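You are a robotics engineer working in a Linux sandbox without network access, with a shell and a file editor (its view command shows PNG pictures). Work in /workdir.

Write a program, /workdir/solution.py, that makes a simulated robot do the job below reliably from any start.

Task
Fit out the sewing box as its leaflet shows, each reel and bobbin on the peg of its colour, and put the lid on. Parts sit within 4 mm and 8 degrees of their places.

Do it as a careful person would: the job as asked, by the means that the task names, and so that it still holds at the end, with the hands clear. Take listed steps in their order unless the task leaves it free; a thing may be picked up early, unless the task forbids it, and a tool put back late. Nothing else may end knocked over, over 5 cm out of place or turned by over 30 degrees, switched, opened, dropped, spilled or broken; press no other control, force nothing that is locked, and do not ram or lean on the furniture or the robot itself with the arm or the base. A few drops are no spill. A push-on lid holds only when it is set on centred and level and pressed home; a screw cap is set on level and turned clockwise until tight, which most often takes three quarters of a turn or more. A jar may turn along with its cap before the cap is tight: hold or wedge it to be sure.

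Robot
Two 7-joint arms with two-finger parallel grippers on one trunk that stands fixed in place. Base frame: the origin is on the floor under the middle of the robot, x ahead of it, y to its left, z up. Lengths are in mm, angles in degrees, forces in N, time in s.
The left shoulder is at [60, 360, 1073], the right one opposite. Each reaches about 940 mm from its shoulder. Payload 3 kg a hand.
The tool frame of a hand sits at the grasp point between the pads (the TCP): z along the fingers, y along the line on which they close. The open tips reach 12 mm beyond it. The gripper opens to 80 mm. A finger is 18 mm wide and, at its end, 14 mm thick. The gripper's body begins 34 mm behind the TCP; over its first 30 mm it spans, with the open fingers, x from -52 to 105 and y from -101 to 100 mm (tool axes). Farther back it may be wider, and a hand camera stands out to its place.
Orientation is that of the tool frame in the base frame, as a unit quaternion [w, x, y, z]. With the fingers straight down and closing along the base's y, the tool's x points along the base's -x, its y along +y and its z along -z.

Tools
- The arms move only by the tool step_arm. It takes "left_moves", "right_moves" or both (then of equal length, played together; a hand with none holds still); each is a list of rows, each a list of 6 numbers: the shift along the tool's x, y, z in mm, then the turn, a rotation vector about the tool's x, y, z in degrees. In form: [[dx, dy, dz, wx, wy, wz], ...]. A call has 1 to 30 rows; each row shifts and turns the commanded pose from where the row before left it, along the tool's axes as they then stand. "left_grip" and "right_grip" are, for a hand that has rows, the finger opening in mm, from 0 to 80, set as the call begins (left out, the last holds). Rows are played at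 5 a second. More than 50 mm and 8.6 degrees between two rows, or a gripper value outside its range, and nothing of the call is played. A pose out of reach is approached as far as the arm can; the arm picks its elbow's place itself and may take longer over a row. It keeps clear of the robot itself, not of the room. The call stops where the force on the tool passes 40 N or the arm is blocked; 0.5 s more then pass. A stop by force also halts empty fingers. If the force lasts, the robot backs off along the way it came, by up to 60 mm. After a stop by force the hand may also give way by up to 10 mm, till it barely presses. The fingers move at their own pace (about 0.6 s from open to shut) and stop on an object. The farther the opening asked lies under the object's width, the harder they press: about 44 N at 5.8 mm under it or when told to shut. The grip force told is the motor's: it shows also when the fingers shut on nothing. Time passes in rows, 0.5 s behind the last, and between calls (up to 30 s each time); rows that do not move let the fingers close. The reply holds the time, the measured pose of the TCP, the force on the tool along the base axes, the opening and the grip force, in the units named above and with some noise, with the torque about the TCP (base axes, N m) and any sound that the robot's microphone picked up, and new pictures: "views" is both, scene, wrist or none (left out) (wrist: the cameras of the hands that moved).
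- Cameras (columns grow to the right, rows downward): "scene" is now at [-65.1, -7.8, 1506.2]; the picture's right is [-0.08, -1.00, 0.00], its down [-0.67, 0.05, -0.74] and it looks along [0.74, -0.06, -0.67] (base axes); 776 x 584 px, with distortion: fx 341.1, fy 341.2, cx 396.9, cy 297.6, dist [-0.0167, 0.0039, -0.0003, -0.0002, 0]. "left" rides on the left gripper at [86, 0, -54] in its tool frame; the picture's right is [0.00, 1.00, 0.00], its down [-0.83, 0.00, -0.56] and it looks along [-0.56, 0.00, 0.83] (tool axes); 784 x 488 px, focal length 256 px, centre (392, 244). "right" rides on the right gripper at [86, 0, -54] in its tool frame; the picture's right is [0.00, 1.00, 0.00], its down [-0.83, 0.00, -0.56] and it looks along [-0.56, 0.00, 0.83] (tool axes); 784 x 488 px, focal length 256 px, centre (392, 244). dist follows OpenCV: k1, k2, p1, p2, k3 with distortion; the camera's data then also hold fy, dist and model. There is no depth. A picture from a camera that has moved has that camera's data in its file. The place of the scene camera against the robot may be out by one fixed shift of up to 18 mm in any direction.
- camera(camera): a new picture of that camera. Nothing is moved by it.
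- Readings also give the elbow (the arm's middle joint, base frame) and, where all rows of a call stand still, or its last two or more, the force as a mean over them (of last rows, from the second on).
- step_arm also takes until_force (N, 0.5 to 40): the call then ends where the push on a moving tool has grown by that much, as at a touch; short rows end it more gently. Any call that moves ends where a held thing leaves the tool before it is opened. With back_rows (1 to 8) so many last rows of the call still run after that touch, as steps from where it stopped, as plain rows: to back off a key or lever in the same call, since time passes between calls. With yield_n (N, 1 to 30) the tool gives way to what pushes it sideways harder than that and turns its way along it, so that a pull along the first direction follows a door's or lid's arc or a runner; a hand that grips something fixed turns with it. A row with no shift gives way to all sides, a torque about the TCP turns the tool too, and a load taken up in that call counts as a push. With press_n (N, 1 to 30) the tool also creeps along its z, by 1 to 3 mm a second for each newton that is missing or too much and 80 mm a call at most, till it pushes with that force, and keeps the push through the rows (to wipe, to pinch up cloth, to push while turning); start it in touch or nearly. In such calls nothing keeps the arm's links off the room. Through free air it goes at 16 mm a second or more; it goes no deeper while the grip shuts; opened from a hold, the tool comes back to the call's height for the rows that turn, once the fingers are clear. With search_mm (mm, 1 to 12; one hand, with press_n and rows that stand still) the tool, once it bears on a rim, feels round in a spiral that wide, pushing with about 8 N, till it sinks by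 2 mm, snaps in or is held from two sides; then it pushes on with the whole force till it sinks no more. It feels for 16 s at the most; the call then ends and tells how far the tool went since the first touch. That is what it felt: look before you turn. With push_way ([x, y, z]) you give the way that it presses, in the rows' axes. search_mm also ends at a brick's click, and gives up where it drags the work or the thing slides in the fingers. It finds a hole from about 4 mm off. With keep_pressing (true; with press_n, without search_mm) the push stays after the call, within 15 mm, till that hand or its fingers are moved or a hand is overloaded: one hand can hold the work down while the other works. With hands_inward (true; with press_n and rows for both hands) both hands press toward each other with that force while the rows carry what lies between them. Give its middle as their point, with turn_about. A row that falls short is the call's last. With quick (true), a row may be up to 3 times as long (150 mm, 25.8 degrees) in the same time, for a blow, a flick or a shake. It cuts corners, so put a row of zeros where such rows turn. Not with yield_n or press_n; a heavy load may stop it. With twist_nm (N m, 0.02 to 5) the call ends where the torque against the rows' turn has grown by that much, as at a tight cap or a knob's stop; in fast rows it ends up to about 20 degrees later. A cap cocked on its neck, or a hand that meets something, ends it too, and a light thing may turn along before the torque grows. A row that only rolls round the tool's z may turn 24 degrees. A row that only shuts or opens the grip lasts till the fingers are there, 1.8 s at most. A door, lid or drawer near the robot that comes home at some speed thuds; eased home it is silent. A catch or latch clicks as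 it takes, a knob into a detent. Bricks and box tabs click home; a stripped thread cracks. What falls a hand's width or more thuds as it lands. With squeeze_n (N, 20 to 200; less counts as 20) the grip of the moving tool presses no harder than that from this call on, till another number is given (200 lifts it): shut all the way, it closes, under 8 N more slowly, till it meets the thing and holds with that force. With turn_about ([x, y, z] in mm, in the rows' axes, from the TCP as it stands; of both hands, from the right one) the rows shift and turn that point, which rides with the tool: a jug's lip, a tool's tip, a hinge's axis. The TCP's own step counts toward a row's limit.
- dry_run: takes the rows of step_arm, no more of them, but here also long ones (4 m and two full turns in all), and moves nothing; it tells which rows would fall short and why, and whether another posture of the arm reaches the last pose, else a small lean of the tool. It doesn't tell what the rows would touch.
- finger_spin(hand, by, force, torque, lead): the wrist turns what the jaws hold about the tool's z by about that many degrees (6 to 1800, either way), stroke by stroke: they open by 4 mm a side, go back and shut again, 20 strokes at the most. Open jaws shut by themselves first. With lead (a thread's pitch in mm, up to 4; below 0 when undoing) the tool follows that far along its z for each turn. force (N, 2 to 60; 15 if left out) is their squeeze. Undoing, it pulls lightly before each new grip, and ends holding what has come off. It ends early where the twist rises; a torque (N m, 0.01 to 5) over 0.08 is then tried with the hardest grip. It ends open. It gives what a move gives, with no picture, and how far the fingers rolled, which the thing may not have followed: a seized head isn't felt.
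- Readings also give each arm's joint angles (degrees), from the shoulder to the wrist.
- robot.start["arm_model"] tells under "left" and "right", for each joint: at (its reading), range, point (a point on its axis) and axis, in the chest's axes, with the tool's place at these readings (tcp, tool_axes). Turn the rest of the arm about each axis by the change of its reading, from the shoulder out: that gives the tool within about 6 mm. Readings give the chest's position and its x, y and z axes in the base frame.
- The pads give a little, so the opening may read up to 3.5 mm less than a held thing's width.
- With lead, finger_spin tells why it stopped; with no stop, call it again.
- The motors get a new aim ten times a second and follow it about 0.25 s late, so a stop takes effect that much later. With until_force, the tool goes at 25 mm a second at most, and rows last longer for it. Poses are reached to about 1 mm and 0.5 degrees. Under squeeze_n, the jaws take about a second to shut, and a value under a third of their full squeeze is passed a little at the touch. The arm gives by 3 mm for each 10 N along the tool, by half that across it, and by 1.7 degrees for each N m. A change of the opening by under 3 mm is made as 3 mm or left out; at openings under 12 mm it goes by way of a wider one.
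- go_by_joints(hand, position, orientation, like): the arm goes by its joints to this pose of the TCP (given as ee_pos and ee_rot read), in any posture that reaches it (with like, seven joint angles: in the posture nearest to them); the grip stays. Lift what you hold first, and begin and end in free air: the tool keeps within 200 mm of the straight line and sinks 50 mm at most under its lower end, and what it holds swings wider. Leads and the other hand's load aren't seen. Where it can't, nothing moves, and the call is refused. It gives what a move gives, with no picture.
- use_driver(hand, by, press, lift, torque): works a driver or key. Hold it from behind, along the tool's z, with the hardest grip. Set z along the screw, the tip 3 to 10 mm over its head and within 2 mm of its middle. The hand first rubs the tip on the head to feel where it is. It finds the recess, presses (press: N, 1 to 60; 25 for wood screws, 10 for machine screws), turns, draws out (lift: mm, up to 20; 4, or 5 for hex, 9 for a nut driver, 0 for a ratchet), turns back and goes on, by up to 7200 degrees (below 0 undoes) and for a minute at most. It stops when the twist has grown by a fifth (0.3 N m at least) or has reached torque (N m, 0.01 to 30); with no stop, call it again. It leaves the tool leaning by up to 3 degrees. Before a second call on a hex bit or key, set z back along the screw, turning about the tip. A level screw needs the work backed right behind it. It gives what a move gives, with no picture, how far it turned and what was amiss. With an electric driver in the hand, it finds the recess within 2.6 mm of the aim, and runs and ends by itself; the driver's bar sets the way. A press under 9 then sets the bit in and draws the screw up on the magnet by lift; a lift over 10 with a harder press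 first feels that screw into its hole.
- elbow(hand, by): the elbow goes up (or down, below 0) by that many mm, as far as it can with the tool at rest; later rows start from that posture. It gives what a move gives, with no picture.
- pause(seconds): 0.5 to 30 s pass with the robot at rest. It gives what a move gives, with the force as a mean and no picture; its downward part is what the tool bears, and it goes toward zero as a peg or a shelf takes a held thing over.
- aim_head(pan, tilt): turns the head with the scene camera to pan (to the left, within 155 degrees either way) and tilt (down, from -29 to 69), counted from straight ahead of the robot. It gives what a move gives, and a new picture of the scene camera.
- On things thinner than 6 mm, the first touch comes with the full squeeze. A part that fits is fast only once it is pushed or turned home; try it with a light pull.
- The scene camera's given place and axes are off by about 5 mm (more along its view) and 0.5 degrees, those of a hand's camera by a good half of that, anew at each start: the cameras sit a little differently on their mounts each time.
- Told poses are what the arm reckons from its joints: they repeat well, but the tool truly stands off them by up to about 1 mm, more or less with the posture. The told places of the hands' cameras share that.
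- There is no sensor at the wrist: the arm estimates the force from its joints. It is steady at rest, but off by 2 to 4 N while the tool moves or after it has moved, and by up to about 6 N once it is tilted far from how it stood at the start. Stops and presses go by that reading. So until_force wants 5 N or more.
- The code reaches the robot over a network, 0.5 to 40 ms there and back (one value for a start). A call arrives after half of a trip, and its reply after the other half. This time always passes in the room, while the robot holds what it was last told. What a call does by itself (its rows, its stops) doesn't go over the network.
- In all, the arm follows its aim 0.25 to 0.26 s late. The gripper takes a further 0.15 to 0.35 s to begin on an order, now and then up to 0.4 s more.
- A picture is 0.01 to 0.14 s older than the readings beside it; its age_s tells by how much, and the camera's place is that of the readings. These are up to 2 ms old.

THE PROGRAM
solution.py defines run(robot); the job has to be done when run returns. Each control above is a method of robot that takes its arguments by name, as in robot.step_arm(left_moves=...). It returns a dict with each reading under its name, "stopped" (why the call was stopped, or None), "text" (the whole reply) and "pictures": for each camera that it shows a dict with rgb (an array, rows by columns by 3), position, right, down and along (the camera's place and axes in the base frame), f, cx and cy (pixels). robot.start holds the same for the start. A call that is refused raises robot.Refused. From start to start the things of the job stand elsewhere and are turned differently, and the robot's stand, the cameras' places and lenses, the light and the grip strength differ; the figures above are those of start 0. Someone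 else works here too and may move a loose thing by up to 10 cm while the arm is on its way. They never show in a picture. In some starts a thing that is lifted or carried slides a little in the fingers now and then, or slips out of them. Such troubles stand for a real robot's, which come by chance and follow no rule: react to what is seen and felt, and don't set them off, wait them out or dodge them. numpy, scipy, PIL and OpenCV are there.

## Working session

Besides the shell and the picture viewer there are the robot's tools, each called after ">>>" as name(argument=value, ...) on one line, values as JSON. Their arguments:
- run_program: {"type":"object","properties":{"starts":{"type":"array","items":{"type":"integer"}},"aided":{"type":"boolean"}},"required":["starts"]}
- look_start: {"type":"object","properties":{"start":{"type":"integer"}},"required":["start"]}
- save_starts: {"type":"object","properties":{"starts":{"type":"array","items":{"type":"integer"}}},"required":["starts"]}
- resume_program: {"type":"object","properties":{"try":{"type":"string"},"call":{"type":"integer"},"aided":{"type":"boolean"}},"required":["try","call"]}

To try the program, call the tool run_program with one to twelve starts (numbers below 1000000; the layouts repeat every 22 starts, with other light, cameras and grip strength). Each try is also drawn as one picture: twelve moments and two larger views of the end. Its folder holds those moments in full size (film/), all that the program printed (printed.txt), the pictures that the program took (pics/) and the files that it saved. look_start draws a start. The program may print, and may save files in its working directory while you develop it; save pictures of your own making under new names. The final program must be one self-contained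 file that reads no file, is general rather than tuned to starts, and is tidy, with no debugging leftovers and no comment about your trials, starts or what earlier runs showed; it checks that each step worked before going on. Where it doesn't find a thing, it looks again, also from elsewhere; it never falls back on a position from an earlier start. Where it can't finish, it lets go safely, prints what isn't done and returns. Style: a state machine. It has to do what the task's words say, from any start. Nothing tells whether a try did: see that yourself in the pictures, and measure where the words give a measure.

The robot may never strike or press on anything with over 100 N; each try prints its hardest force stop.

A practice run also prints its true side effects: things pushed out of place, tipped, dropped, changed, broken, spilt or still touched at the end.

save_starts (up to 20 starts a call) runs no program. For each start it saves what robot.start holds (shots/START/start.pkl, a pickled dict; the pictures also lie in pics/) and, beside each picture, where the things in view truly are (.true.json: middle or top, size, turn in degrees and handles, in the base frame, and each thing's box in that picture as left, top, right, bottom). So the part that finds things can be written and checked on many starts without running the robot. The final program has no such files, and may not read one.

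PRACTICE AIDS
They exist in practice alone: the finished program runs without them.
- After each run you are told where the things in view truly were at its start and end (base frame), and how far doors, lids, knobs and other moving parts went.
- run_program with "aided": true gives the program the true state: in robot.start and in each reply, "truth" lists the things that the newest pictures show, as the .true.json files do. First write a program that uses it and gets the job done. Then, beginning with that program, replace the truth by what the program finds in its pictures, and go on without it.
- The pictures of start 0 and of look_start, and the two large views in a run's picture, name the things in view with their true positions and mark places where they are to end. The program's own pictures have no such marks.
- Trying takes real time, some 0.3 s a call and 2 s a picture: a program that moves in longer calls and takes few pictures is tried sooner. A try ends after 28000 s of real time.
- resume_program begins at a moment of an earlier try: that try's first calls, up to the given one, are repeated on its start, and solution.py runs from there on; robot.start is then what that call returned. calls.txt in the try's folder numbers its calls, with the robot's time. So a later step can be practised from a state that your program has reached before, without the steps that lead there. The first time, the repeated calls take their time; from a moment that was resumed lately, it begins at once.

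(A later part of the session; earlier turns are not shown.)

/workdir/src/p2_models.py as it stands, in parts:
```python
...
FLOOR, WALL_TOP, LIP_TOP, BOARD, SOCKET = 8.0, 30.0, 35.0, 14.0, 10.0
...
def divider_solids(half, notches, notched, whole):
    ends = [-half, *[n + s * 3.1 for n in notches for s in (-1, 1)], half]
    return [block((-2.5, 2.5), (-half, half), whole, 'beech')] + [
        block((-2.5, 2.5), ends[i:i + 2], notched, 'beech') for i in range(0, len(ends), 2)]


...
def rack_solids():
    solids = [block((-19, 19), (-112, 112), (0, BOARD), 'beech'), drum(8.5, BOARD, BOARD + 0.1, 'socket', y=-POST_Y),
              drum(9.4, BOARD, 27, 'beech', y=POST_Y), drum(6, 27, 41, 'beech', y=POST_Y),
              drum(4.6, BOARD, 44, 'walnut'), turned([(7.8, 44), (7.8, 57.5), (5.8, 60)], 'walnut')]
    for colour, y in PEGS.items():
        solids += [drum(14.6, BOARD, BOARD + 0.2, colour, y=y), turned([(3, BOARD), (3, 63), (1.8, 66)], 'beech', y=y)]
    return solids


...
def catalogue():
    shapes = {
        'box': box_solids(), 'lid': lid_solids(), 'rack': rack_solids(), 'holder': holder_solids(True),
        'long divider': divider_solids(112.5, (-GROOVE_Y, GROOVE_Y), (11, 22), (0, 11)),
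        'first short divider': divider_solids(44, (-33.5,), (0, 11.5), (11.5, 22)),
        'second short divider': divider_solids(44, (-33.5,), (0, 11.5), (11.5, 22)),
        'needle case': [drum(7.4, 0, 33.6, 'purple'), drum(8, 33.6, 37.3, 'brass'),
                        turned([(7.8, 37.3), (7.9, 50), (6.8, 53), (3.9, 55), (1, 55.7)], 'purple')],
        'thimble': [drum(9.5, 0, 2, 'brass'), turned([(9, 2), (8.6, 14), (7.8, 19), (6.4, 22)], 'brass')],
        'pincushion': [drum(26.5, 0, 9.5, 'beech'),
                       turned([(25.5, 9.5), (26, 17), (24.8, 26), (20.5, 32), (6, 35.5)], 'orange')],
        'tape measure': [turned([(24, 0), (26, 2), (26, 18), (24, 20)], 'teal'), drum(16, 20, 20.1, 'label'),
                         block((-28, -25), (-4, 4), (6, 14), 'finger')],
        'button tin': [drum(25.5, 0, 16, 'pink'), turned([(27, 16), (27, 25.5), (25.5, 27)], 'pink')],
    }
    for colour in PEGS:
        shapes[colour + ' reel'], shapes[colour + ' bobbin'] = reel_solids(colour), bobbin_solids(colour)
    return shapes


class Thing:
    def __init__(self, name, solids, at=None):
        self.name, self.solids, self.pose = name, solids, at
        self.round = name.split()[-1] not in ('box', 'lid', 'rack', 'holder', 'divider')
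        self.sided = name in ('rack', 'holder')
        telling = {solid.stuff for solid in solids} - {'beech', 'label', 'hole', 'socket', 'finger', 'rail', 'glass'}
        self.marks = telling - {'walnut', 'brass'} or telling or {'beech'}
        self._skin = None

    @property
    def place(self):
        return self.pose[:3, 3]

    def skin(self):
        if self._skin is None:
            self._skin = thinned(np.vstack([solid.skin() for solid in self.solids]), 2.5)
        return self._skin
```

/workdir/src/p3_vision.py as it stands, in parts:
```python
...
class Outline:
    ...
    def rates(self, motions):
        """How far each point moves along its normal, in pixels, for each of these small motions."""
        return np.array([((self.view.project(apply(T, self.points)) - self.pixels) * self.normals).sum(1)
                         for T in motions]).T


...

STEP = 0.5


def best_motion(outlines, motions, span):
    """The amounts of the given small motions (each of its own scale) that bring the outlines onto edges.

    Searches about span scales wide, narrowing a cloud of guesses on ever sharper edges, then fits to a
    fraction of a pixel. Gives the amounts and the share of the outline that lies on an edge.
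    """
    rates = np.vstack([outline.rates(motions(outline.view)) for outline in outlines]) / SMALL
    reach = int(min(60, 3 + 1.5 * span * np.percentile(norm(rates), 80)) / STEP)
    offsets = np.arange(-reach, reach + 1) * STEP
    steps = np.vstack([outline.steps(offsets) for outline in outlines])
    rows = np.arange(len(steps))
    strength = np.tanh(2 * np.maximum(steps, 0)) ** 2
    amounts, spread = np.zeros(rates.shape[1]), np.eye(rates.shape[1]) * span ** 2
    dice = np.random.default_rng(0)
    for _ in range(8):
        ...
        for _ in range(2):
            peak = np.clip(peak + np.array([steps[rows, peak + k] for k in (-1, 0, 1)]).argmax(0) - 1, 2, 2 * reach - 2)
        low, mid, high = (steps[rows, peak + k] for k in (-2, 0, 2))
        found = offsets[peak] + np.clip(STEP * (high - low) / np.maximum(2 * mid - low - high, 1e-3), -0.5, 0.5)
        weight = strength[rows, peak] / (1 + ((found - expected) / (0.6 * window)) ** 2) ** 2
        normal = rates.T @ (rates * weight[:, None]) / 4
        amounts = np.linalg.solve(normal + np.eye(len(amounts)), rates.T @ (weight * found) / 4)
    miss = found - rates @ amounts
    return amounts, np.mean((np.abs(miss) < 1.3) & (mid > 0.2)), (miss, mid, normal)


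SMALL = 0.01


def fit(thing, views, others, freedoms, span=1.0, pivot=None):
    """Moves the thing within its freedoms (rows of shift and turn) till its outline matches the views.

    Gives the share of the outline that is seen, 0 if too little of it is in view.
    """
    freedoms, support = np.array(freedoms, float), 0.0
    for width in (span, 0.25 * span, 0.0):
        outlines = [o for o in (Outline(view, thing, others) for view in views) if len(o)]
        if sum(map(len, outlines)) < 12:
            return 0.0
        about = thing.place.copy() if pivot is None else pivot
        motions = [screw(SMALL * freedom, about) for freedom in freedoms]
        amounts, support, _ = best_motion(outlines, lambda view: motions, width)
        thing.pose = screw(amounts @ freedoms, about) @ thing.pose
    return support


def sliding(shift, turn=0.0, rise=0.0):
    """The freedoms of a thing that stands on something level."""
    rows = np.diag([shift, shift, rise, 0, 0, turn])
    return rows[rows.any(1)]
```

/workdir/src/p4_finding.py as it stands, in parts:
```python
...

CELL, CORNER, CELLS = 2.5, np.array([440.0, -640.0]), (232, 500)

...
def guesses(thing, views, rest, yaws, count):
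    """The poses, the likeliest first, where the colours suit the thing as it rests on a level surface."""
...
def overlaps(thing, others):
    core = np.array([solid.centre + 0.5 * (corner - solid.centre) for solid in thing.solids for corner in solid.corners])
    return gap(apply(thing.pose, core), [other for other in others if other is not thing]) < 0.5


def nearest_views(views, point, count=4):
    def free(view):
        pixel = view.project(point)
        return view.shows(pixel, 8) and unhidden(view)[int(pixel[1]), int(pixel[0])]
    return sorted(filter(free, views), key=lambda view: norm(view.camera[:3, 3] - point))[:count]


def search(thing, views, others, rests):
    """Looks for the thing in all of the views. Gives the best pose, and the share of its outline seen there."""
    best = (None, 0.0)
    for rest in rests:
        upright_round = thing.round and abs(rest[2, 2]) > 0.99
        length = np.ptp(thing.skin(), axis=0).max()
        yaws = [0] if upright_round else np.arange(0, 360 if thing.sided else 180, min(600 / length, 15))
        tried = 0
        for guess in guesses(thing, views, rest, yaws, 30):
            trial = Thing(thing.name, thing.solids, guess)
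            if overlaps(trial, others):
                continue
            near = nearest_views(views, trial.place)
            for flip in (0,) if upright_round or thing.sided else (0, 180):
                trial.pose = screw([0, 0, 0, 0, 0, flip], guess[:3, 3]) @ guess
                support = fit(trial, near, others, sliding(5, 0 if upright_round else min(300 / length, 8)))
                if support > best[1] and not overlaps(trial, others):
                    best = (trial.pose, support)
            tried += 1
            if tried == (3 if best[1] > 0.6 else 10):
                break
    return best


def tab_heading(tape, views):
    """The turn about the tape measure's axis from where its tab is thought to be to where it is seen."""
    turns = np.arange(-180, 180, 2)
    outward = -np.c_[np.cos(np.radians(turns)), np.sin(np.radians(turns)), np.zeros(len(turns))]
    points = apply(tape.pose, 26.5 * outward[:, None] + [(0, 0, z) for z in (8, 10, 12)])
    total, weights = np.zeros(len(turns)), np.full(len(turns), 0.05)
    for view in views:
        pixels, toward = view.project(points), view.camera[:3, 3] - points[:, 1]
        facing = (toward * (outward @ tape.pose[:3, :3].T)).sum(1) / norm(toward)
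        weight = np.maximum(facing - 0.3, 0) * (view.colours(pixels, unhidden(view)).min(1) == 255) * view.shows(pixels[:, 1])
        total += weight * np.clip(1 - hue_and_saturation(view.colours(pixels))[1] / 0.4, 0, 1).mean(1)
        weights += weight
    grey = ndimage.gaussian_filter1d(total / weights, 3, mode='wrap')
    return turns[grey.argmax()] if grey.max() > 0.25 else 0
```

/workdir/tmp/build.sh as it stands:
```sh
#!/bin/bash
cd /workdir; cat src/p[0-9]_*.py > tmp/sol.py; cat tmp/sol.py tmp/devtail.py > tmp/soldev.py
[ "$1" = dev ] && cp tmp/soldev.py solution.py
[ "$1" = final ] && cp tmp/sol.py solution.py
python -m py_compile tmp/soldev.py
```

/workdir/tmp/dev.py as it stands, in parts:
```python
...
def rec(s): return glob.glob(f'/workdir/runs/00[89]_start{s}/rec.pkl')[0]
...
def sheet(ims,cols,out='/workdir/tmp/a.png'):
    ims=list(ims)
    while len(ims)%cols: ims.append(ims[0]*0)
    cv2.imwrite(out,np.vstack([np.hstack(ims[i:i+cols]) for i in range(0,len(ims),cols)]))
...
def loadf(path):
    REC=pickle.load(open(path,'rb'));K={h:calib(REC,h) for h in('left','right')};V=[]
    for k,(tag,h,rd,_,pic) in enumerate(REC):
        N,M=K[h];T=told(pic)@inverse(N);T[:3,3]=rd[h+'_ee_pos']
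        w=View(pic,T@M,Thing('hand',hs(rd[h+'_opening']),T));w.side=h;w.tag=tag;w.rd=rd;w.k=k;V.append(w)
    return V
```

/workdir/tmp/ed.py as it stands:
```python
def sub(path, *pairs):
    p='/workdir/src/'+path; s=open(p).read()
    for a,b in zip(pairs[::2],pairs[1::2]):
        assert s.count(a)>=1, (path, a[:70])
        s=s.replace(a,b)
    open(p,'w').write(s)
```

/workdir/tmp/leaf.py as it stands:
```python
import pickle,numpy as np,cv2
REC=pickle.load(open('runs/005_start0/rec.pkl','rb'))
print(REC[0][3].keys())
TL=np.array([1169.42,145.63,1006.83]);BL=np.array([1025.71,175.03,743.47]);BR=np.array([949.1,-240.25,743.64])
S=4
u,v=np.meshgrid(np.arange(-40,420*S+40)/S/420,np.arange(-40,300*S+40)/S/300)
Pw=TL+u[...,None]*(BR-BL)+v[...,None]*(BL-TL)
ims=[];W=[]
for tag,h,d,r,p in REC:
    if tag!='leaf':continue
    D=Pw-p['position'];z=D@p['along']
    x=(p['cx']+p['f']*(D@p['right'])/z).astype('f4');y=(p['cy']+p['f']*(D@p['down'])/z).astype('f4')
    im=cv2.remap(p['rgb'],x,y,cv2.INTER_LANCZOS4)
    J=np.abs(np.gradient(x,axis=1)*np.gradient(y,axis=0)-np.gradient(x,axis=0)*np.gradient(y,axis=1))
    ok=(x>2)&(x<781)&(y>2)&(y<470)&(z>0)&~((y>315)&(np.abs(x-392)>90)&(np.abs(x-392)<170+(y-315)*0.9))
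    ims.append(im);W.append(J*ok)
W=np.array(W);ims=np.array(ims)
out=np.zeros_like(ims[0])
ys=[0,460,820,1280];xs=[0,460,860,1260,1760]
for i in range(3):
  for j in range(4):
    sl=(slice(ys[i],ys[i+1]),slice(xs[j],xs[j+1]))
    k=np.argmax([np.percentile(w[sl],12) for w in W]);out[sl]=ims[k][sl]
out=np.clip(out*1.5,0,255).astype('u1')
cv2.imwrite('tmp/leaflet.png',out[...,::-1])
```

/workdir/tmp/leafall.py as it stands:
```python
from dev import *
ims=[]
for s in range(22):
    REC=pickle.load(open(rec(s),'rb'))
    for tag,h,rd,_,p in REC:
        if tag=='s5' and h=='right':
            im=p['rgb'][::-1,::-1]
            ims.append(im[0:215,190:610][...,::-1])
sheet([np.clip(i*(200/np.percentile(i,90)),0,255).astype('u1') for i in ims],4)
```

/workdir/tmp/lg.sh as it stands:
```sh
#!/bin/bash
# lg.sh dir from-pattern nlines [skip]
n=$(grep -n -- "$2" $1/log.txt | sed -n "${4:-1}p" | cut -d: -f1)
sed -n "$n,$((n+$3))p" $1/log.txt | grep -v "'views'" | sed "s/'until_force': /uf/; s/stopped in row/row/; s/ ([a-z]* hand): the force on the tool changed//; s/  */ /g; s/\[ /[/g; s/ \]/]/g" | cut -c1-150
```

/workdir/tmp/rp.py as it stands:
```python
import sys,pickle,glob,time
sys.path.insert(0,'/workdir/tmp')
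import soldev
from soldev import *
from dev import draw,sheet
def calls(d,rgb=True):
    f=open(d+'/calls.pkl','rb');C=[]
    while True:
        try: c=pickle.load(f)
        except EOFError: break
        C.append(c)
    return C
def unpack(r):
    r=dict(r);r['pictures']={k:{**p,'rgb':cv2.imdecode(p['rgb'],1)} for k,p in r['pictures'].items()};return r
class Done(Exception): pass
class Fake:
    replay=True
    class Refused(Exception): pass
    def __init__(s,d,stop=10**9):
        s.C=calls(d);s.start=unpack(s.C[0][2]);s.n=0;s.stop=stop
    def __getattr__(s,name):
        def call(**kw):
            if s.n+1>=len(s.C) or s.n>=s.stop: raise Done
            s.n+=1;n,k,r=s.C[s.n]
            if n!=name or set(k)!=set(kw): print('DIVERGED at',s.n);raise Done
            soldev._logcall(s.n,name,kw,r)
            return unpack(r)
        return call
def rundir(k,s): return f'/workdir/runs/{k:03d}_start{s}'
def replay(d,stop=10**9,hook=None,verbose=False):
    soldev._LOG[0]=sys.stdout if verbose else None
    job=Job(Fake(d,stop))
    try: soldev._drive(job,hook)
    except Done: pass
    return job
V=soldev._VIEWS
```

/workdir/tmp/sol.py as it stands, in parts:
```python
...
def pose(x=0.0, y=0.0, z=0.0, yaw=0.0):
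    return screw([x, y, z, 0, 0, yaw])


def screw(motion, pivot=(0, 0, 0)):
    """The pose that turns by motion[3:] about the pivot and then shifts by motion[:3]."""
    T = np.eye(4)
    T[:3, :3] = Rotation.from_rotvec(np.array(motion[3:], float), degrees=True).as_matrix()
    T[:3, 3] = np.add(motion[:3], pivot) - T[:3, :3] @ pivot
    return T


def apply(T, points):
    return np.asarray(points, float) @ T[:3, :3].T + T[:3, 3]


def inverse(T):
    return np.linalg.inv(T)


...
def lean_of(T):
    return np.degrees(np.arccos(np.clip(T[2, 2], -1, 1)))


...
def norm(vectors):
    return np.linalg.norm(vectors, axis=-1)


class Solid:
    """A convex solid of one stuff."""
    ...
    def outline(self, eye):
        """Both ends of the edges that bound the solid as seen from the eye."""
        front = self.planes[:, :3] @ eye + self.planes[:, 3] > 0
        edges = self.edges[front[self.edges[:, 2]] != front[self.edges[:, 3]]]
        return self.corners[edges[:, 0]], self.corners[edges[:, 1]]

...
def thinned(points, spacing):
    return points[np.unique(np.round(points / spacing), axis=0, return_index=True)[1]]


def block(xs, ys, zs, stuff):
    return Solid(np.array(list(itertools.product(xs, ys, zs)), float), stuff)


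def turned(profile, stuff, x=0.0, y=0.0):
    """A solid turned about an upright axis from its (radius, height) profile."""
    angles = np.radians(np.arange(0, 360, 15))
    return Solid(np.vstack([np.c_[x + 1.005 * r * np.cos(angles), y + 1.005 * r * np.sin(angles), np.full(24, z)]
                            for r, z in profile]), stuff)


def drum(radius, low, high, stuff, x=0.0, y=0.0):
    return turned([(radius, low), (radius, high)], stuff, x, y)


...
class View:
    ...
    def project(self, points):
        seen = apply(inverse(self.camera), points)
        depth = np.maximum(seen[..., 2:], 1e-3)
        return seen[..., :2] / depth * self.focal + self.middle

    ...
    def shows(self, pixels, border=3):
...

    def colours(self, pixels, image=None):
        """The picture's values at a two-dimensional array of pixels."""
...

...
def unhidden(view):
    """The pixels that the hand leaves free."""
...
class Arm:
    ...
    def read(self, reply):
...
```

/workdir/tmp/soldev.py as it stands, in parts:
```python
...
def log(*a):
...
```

View /workdir/tmp/a.png

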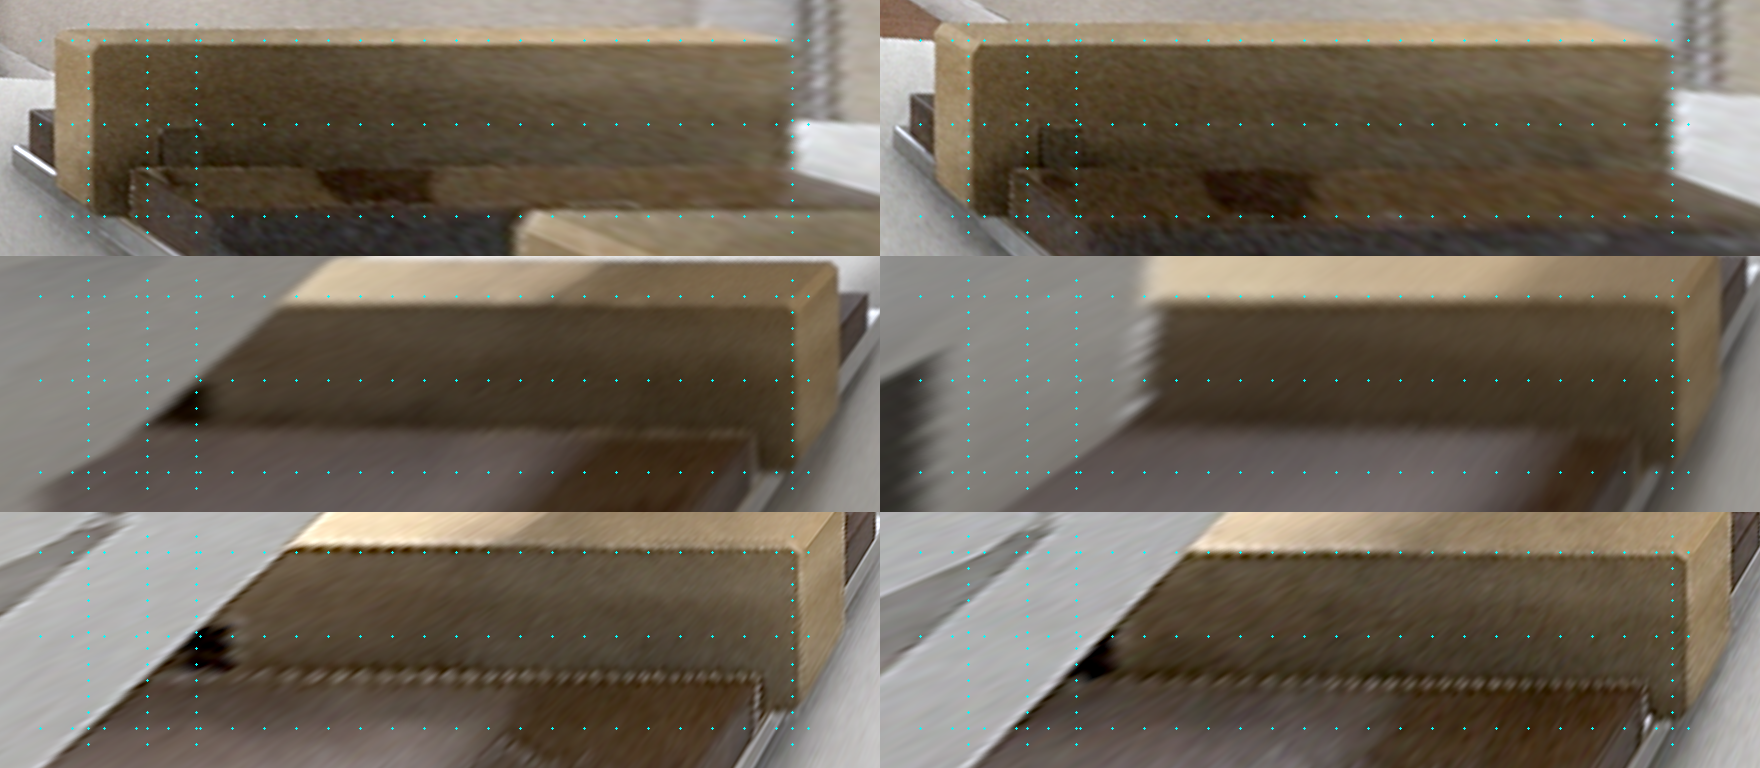

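```bash
cd /workdir/tmp; python - <<'E'
from ed import sub
sub('p2_models.py',"""    ends = [-half, *[n + s * 3.1 for n in notches for s in (-1, 1)], half]
    return [block((-2.5, 2.5), (-half, half), whole, 'beech')] + [
        block((-2.5, 2.5), ends[i:i + 2], notched, 'beech') for i in range(0, len(ends), 2)]
""","""    def piece(ys, zs):
        return Solid(np.array([(x, np.clip(y, bevel - half, half - bevel), np.clip(z, 1 - bevel, 21 + bevel))
                               for x, y, z, bevel in itertools.product((-2.5, 2.5), ys, zs, (0, 1))]), 'beech')
    ends = [-half, *[n + s * 3.1 for n in notches for s in (-1, 1)], half]
    return [piece((-half, half), whole)] + [piece(ends[i:i + 2], notched) for i in range(0, len(ends), 2)]
""","block((-19, 19), (-112, 112), (0, BOARD), 'beech')","block((-18.8, 18.8), (-111.8, 111.8), (1, BOARD), 'beech')",
"drum(7.4, 0, 33.6, 'purple'), drum(8, 33.6, 37.3, 'brass')","drum(7.3, 0, 33.4, 'purple'), drum(8, 33.4, 37.3, 'brass')",
"turned([(24, 0), (26, 2), (26, 18), (24, 20)], 'teal')","turned([(24, 0), (25.6, 2), (25.6, 18), (24, 20)], 'teal')")
E
./build.sh; ./lg.sh ../runs/012_start31 "STATE grasp long" 22; cat > raw.py <<'E'
# raw.py run start calls...   (pictures turned so that the fingers hang from the top)
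from rp import *
C=calls(rundir(int(sys.argv[1]),int(sys.argv[2])));ims=[]
for a in sys.argv[3:]:
    k=int(a)
    while not C[k][2]['pictures']: k+=1
    im=np.ascontiguousarray(list(unpack(C[k][2])['pictures'].values())[0]['rgb'][::-1,::-1,::-1]);im=cv2.resize(im,(588,366),interpolation=cv2.INTER_AREA)
    cv2.putText(im,str(k),(4,26),0,.7,(0,0,255),2);ims.append(im)
sheet(ims,3)
E
python raw.py 12 31 $(grep -A14 "STATE grasp long" ../runs/012_start31/log.txt | grep views | head -3 | sed 's/ *#\([0-9]*\).*/\1/')
```

```text
STATE grasp long divider
 #33 r 6 {'squeeze_n': 200.0, 'right_grip': 0.0} t79 [658.8, 180.2, 766.6] F [1.2, 0.3, 0.3] o 4.3 
 fit long divider [34] sup 0.77 at [680.05 235.97 744.49] d [-0.2 0.08 0.] [0. 0. 0.14]
 fit long divider [34] sup 0.77 at [680.02 235.6 742.42] d [-0.02 -0.37 -2.07] [-0.95 0.45 -0.07]
STATE carry long divider
 #35 r 5 t81 [658.9, 180.5, 781.5] F [0.0, 0.2, -1.7] o 3.5 
 #36 r 4 t83 [658.7, 180.7, 815.4] F [-0.2, 0.7, -1.8] o 3.5 
 #37 r 16 t86 [776.2, -69.3, 836.8] F [0.5, 0.7, -0.1] o 3.5 
STATE align long divider
 #38 r 2 {uf10} t88 [776.2, -69.1, 836.7] F [0.5, 0.8, 0.0] o 3.5 
 fit long divider [39] sup 0.29 at [776.02 -9.53 814.62] d [0.16 -0.02 -0.08] [0.07 -0.01 0.05]
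 fit box [39] sup 0.79 at [762.06 -10.26 740.17] d [-0.47 -1.12 0.81] [0. 0. -0.09]
 #40 r 5 {uf10} t90 [775.7, -69.6, 803.8] F [1.0, 0.9, 1.3] o 3.5 
 fit long divider [41] sup 0.25 at [775.2 -10.1 781.34] d [-0.07 -0.04 -0.21] [0.05 0. 0.14]
 fit box [39, 41] sup 0.75 at [761.94 -10.11 739.87] d [-0.12 0.15 -0.31] [0. 0. -0.02]
 #42 r 2 t92 [775.6, -69.4, 801.5] F [1.2, 2.6, 4.5] o 3.5 
STATE insert long divider
 #43 r 10 {uf7} t94 [776.0, -69.6, 801.6] F [1.7, 0.5, 0.8] o 3.5 STOP row 4 
 #44 r 5 t95 [775.2, -69.4, 811.1] F [1.8, 1.1, -1.8] o 3.5 
STATE align long divider
```

View /workdir/tmp/a.png

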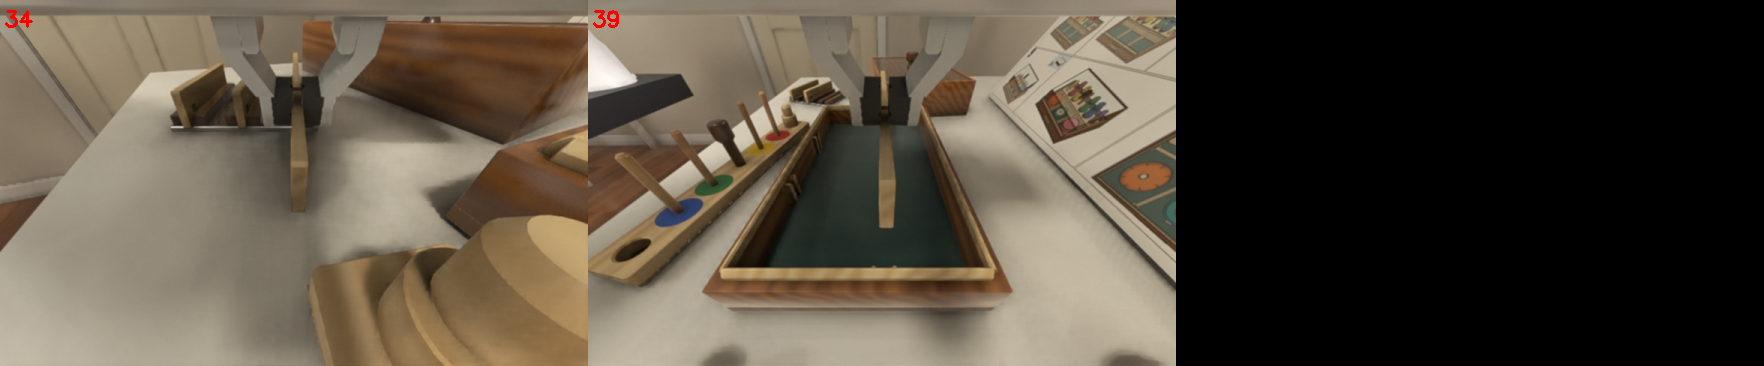

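```bash
cd /workdir; python - <<'E'
import glob,re,collections,numpy as np
np.set_printoptions(precision=1,suppress=True,linewidth=200)
A=collections.defaultdict(list)
for f in sorted(glob.glob('runs/012*/log.txt')):
    st=None
    for l in open(f):
        if l.startswith('STATE'): st=l.split()[1];nm=' '.join(l.split()[2:])
        m=re.match(r'\s+fit (.*?) \[.*?\] sup (\S+) at \[(.*?)\] d \[(.*?)\] \[(.*?)\]',l)
        if m and st=='check' and m[1]==nm:
            d=np.array(m[4].split(),float);r=np.array(m[5].split(),float)
            A[nm.split()[-1]].append('%s/%.1f/%.1f/%.1f'%(m[2][1:],np.hypot(*d[:2]),d[2],np.linalg.norm(r)))
for k,v in A.items(): print(k,*v)
E
```

```text
divider .00/0.2/0.9/1.0 .57/0.4/-0.1/0.2 .97/1.6/0.2/0.7 .00/0.4/0.6/0.2 .00/0.6/-0.0/0.2 .00/0.7/-0.1/0.3 .83/0.5/0.3/0.1 .55/0.2/-0.1/0.1 .88/0.3/-0.1/0.1 .00/0.8/0.3/0.7 .99/0.5/1.3/0.4 .62/0.2/-0.0/0.4 .96/0.3/0.4/0.1
rack .83/0.9/-1.0/0.5 .86/0.9/-1.0/0.2 .85/0.2/-0.5/0.4 .92/0.3/-0.4/0.1 .81/1.0/-0.5/0.3
reel .80/0.2/0.5/0.1 .77/0.5/0.6/0.4 .89/1.2/1.0/0.6 .89/0.6/1.1/0.5 .84/0.4/0.7/0.1 .74/0.7/0.1/0.4 .89/1.1/1.1/0.5 .88/0.6/1.2/0.1 .94/0.5/0.2/0.6 .74/0.3/-0.0/0.6 .88/0.4/0.6/0.3 .82/0.2/0.7/0.1 .94/0.2/0.9/0.5 .77/0.2/0.9/0.3
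bobbin .80/0.7/-0.0/0.0 .70/0.4/-0.1/0.1 .86/0.5/0.2/0.1 .00/0.3/0.3/0.1 .89/0.5/-0.3/0.1 .74/1.1/-0.4/0.1 .84/0.6/0.1/0.1 .00/0.2/0.2/0.1 .67/0.5/-0.2/0.0 .82/0.9/-0.3/0.0 .85/0.4/-0.0/0.1 .88/0.4/0.3/0.1
case .50/0.8/0.8/0.3 .41/0.6/0.8/0.2
thimble .98/0.6/-0.0/0.1 .85/0.1/-0.5/0.2 .00/0.6/-0.6/0.3 .90/0.3/-0.7/0.3
pincushion .71/0.5/-0.6/0.1 .68/0.2/-0.2/0.1
measure .72/0.1/-0.2/0.2 .81/0.6/-0.1/0.4
tin .00/1.5/0.9/0.2 .92/1.5/1.2/0.2
```

```bash
cd /workdir/tmp; ./lg.sh ../runs/012_start37 "STATE grasp green reel" 16; cat > t.py <<'E'
from rp import *
C=calls(rundir(12,37));idx=[i for i,c in enumerate(C) if c[2]['pictures']][-10:]
print(idx)
E
python t.py; python raw.py 12 37 $(python t.py | tr -d '[],' | cut -d' ' -f1,2,7,8,9,10); ls ../runs/012_start37/film
```

```text
STATE grasp green reel
 #198 r 6 {'squeeze_n': 200.0, 'right_grip': 0.0} t384 [689.3, -469.6, 769.8] F [0.1, -0.3, 0.8] o 23.8 
 fit green reel [199] sup 0.87 at [688.86 -469.84 740.92] d [-0.06 0.07 0.] [0. 0. 0.]
 fit green reel [199] sup 0.85 at [688.77 -469.92 741.03] d [-0.09 -0.07 0.11] [0.15 -0.17 -0.]
STATE carry green reel
 #200 r 5 t387 [689.3, -469.6, 784.4] F [0.2, -0.1, -2.1] o 23.8 
 #201 r 2 t388 [689.0, -469.8, 793.1] F [0.3, -0.9, -1.7] o 23.8 
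 #202 r 21 t389 [715.8, -398.8, 817.2] F [-0.3, -2.5, -0.5] o 0.0 STOP row 6 (right hand): the held thing left the tool; 
STATE dropped green reel
 #203 r 3 t390 [715.5, -398.4, 856.8] F [-0.4, -0.4, 0.5] o 0.0 
STATE search_again green reel
 #204 r 9 {'right_grip': 80.0} t393 [668.9, -530.2, 899.6] F [0.3, 0.2, 0.2] o 79.8 
 #206 r 13 {'right_grip': 80.0} t397 [669.1, -430.1, 899.9] F [-0.7, -1.3, 0.8] o 79.8 
 search green reel (array([708.7, -456.8, 740.2]), np.float64(0.0), 0) 0.21
[205, 207, 210, 212, 214, 216, 219, 221, 223, 225]
00_0s.png
01_26s.png
02_54s.png
03_80s.png
04_105s.png
05_129s.png
06_161s.png
07_193s.png
08_246s.png
09_304s.png
10_362s.png
11_442s.png
```

View /workdir/tmp/a.png

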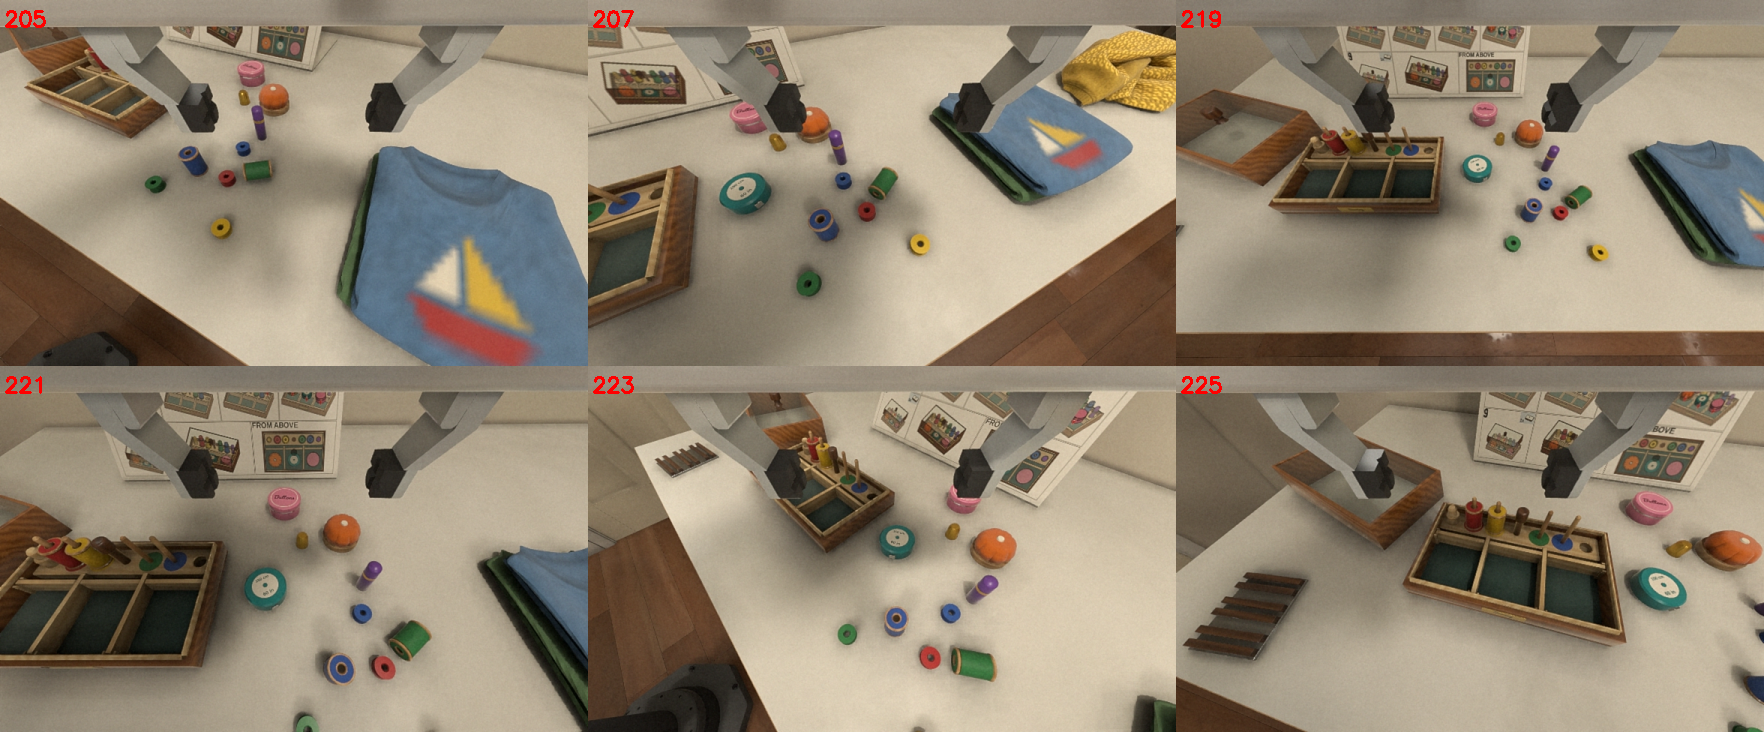

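```bash
cd /workdir/tmp; cat > t.py <<'E'
from dev import *
ims=[]
for s in range(22):
    Vs=[v for v in loadf(rec(s)) if v.tag in('s0','s1','s2','s3','s4','s5','s6','s7')]
    g=np.mgrid[1150:500:-3,700:-700:-3];P=np.dstack([g[0],g[1],np.full(g[0].shape,740.)])
    acc=np.zeros(P.shape,'f4');W=np.zeros(P.shape[:2],'f4')
    for v in Vs:
        px=v.project(P);d=norm(P-v.camera[:3,3]);w=(v.shows(px)&(v.colours(px,unhidden(v))==255)&(apply(inverse(v.camera),P)[...,2]>20))*(200/d)**10
        acc+=w[...,None]*v.colours(px);W+=w
    im=np.ascontiguousarray((255*np.clip(acc/(W[...,None]+1e-30)/1.25,0,1)).astype('u1')[...,::-1])
    for x in(900,1000): cv2.line(im,(0,(1150-x)//3),(466,(1150-x)//3),(255,255,0),1)
    cv2.putText(im,str(s),(4,16),0,.55,(0,0,255),2);ims.append(im)
sheet(ims,4)
E
python t.py
```

```text
(no output)
```

View /workdir/tmp/a.png

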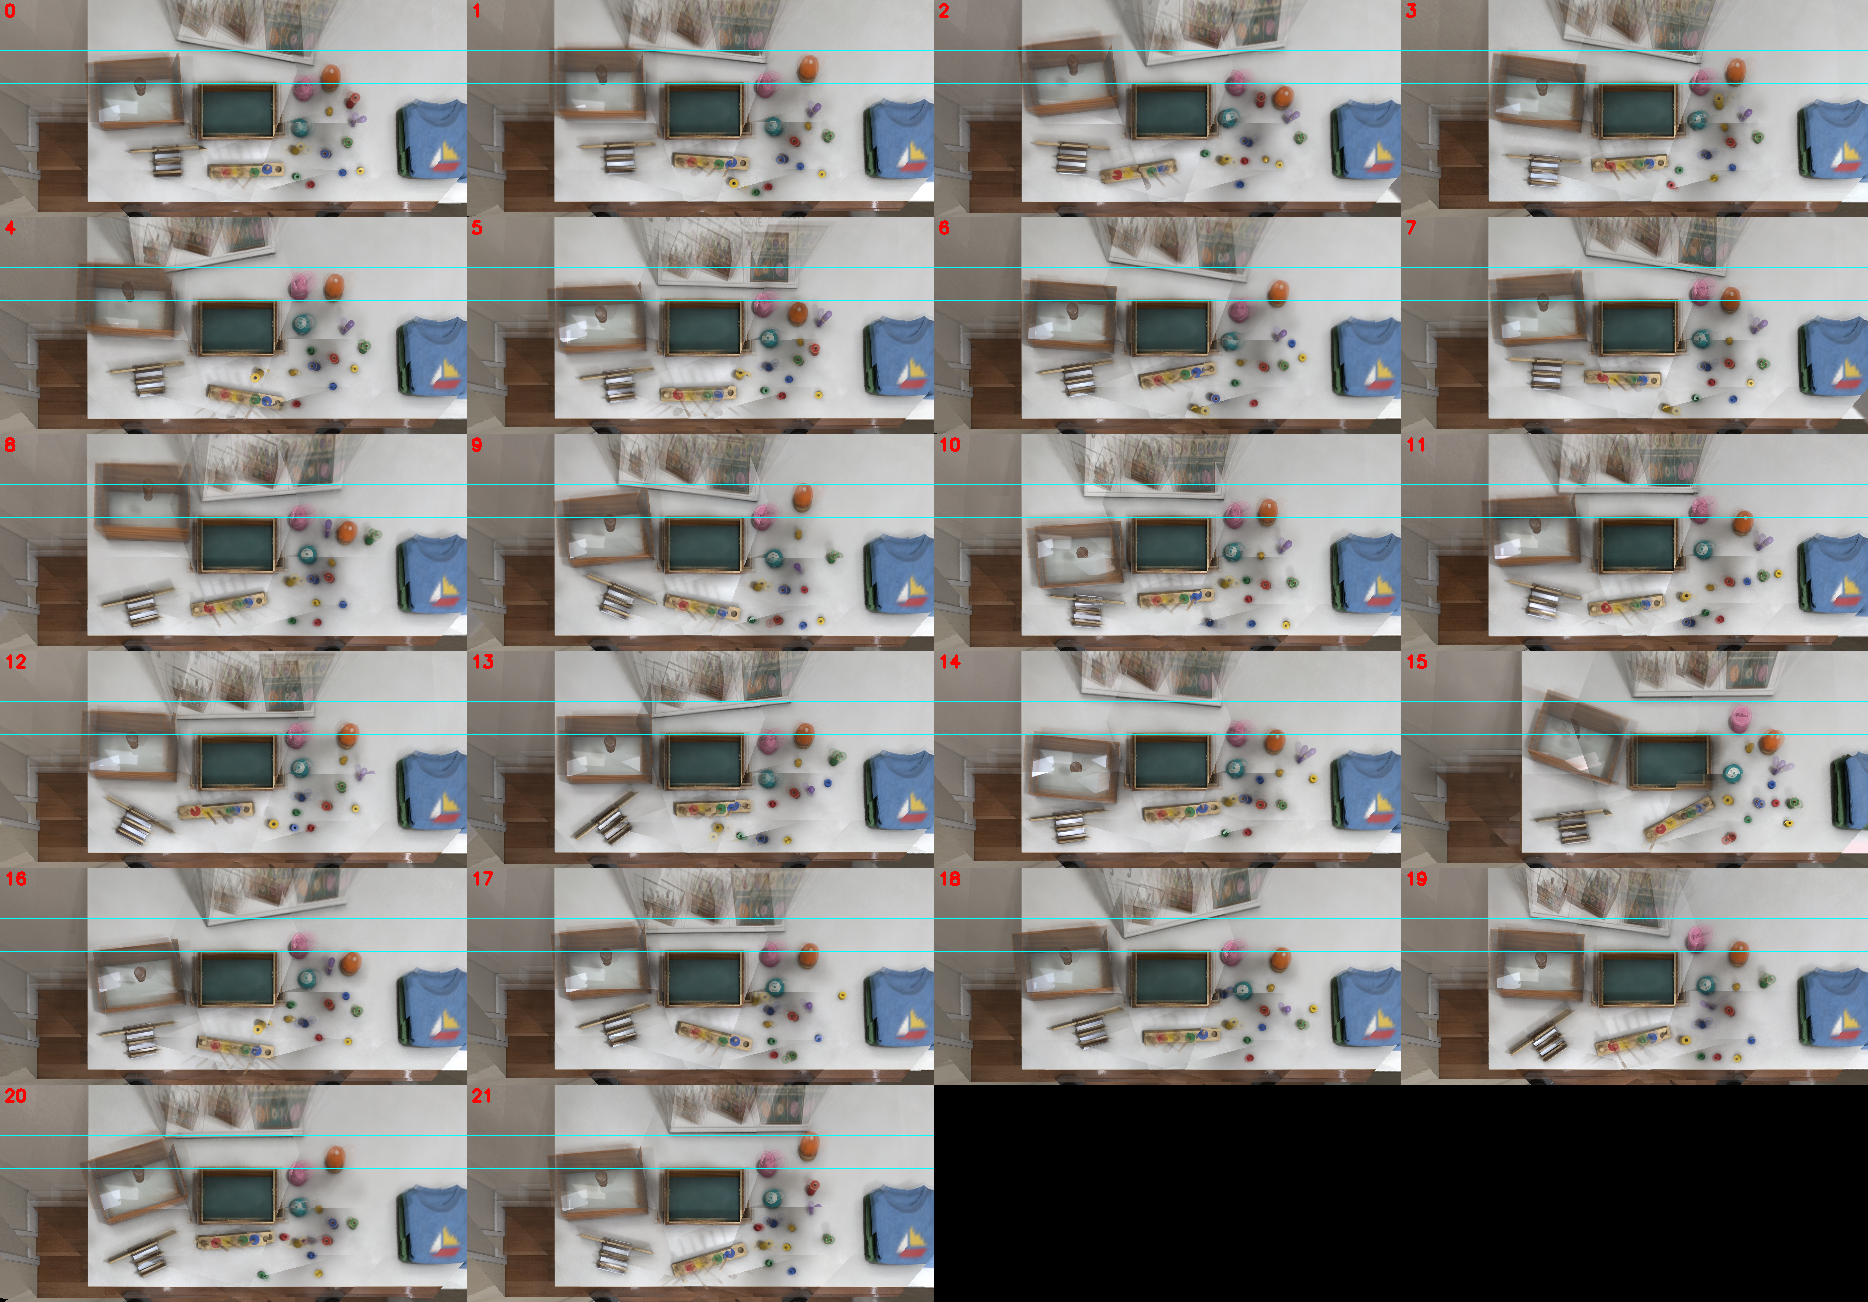

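```bash
cd /workdir/tmp; grep -n -i "lean\|tilt\|corner" leaf.py leafall.py | head; cp -r ../src ../tmp/src_v1; python - <<'E'
from ed import sub
sub('p2_models.py',"""        self._skin = None

    @property
    def place(self):
        return self.pose[:3, 3]

    def skin(self):
        if self._skin is None:
            self._skin = thinned(np.vstack([solid.skin() for solid in self.solids]), 2.5)
        return self._skin
""","""        corners = np.vstack([solid.corners for solid in solids])
        self.size, self.centre = np.ptp(corners, axis=0), (corners.min(0) + corners.max(0)) / 2

    def at(self, T):
        twin = copy.copy(self)
        twin.pose = T
        return twin

    @property
    def place(self):
        return apply(self.pose, self.centre)

    @property
    def upright(self):
        return lean_of(self.pose) < 12

    @functools.cached_property
    def skin(self):
        return thinned(np.vstack([solid.skin() for solid in self.solids]), 2.5)

    def corners(self):
        return apply(self.pose, np.vstack([solid.corners for solid in self.solids]))

    def rest(self, turn, level):
        \"\"\"The pose, centred over the origin, in which the thing lies on this level once turned about its y axis.\"\"\"
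        turned_over = self.at(screw([0, 0, 0, 0, turn, 0]))
        return pose(*-turned_over.place[:2], level - turned_over.corners()[:, 2].min()) @ turned_over.pose

    def freedoms(self, shift, rise=0.0, lean=0.0):
        \"\"\"How the thing can be out of place, as rows of shift and turn.\"\"\"
        spin = 0.0 if self.round and abs(self.pose[2, 2]) > 0.97 else min(shift * 60 / self.size.max(), 8)
        rows = np.diag([shift, shift, rise, lean, lean, spin])
        return rows[rows.any(1)]
""")
sub('p3_vision.py',"""def sliding(shift, turn=0.0, rise=0.0):
    \"\"\"The freedoms of a thing that stands on something level.\"\"\"
    rows = np.diag([shift, shift, rise, 0, 0, turn])
    return rows[rows.any(1)]
""","","thing.place.copy() if pivot","thing.place if pivot",
"return amounts, np.mean((np.abs(miss) < 1.3) & (mid > 0.2)), (miss, mid, normal)","return amounts, np.mean((np.abs(miss) < 1.3) & (mid > 0.2))",
"amounts, support, _ = best_motion(outlines, lambda view: motions, width)","amounts, support = best_motion(outlines, motions, width)",
"outline.rates(motions(outline.view))","outline.rates(motions)",
"STEP = 0.5\n","STEP = 0.5            # pixels between the samples across an edge\nSMALL = 0.01          # the share of a freedom by which its effect is tried\n",
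"SMALL = 0.01\n\n\ndef fit","def fit")
s=open('/workdir/src/p3_vision.py').read().rstrip('\n')+'\n';open('/workdir/src/p3_vision.py','w').write(s)
s=open('/workdir/src/p4_finding.py').read()
a=s.index('def search(');b=s.index('def tab_heading')
s=s[:a]+'''def search(thing, views, others, rest):
    """Looks for the thing, lying as the rest tells, in all of the views. Gives the share of its outline that is
    seen at the best place, and the pose there."""
    best, tried = (0.0, None), 0
    on_end = thing.round and abs(rest[2, 2]) > 0.99
    yaws = [0] if on_end else np.arange(0, 360 if thing.sided else 180, min(600 / thing.size.max(), 15))
    for guess in guesses(thing, views, rest, yaws, 30):
        trial = thing.at(guess)
        if overlaps(trial, others):
            continue
        near, middle = nearest_views(views, trial.place), trial.place
        for flip in (0,) if on_end or thing.sided else (0, 180):
            trial.pose = screw([0, 0, 0, 0, 0, flip], middle) @ guess
            support = fit(trial, near, others, trial.freedoms(5))
            if support > best[0] and not overlaps(trial, others):
                best = (support, trial.pose)
        tried += 1
        if tried >= (3 if best[0] > 0.6 else 10):
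            break
    return best


'''+s[b:]
s=s.replace("(232, 500)","(256, 500)")
open('/workdir/src/p4_finding.py','w').write(s)
E
```

```text
(no output)
```

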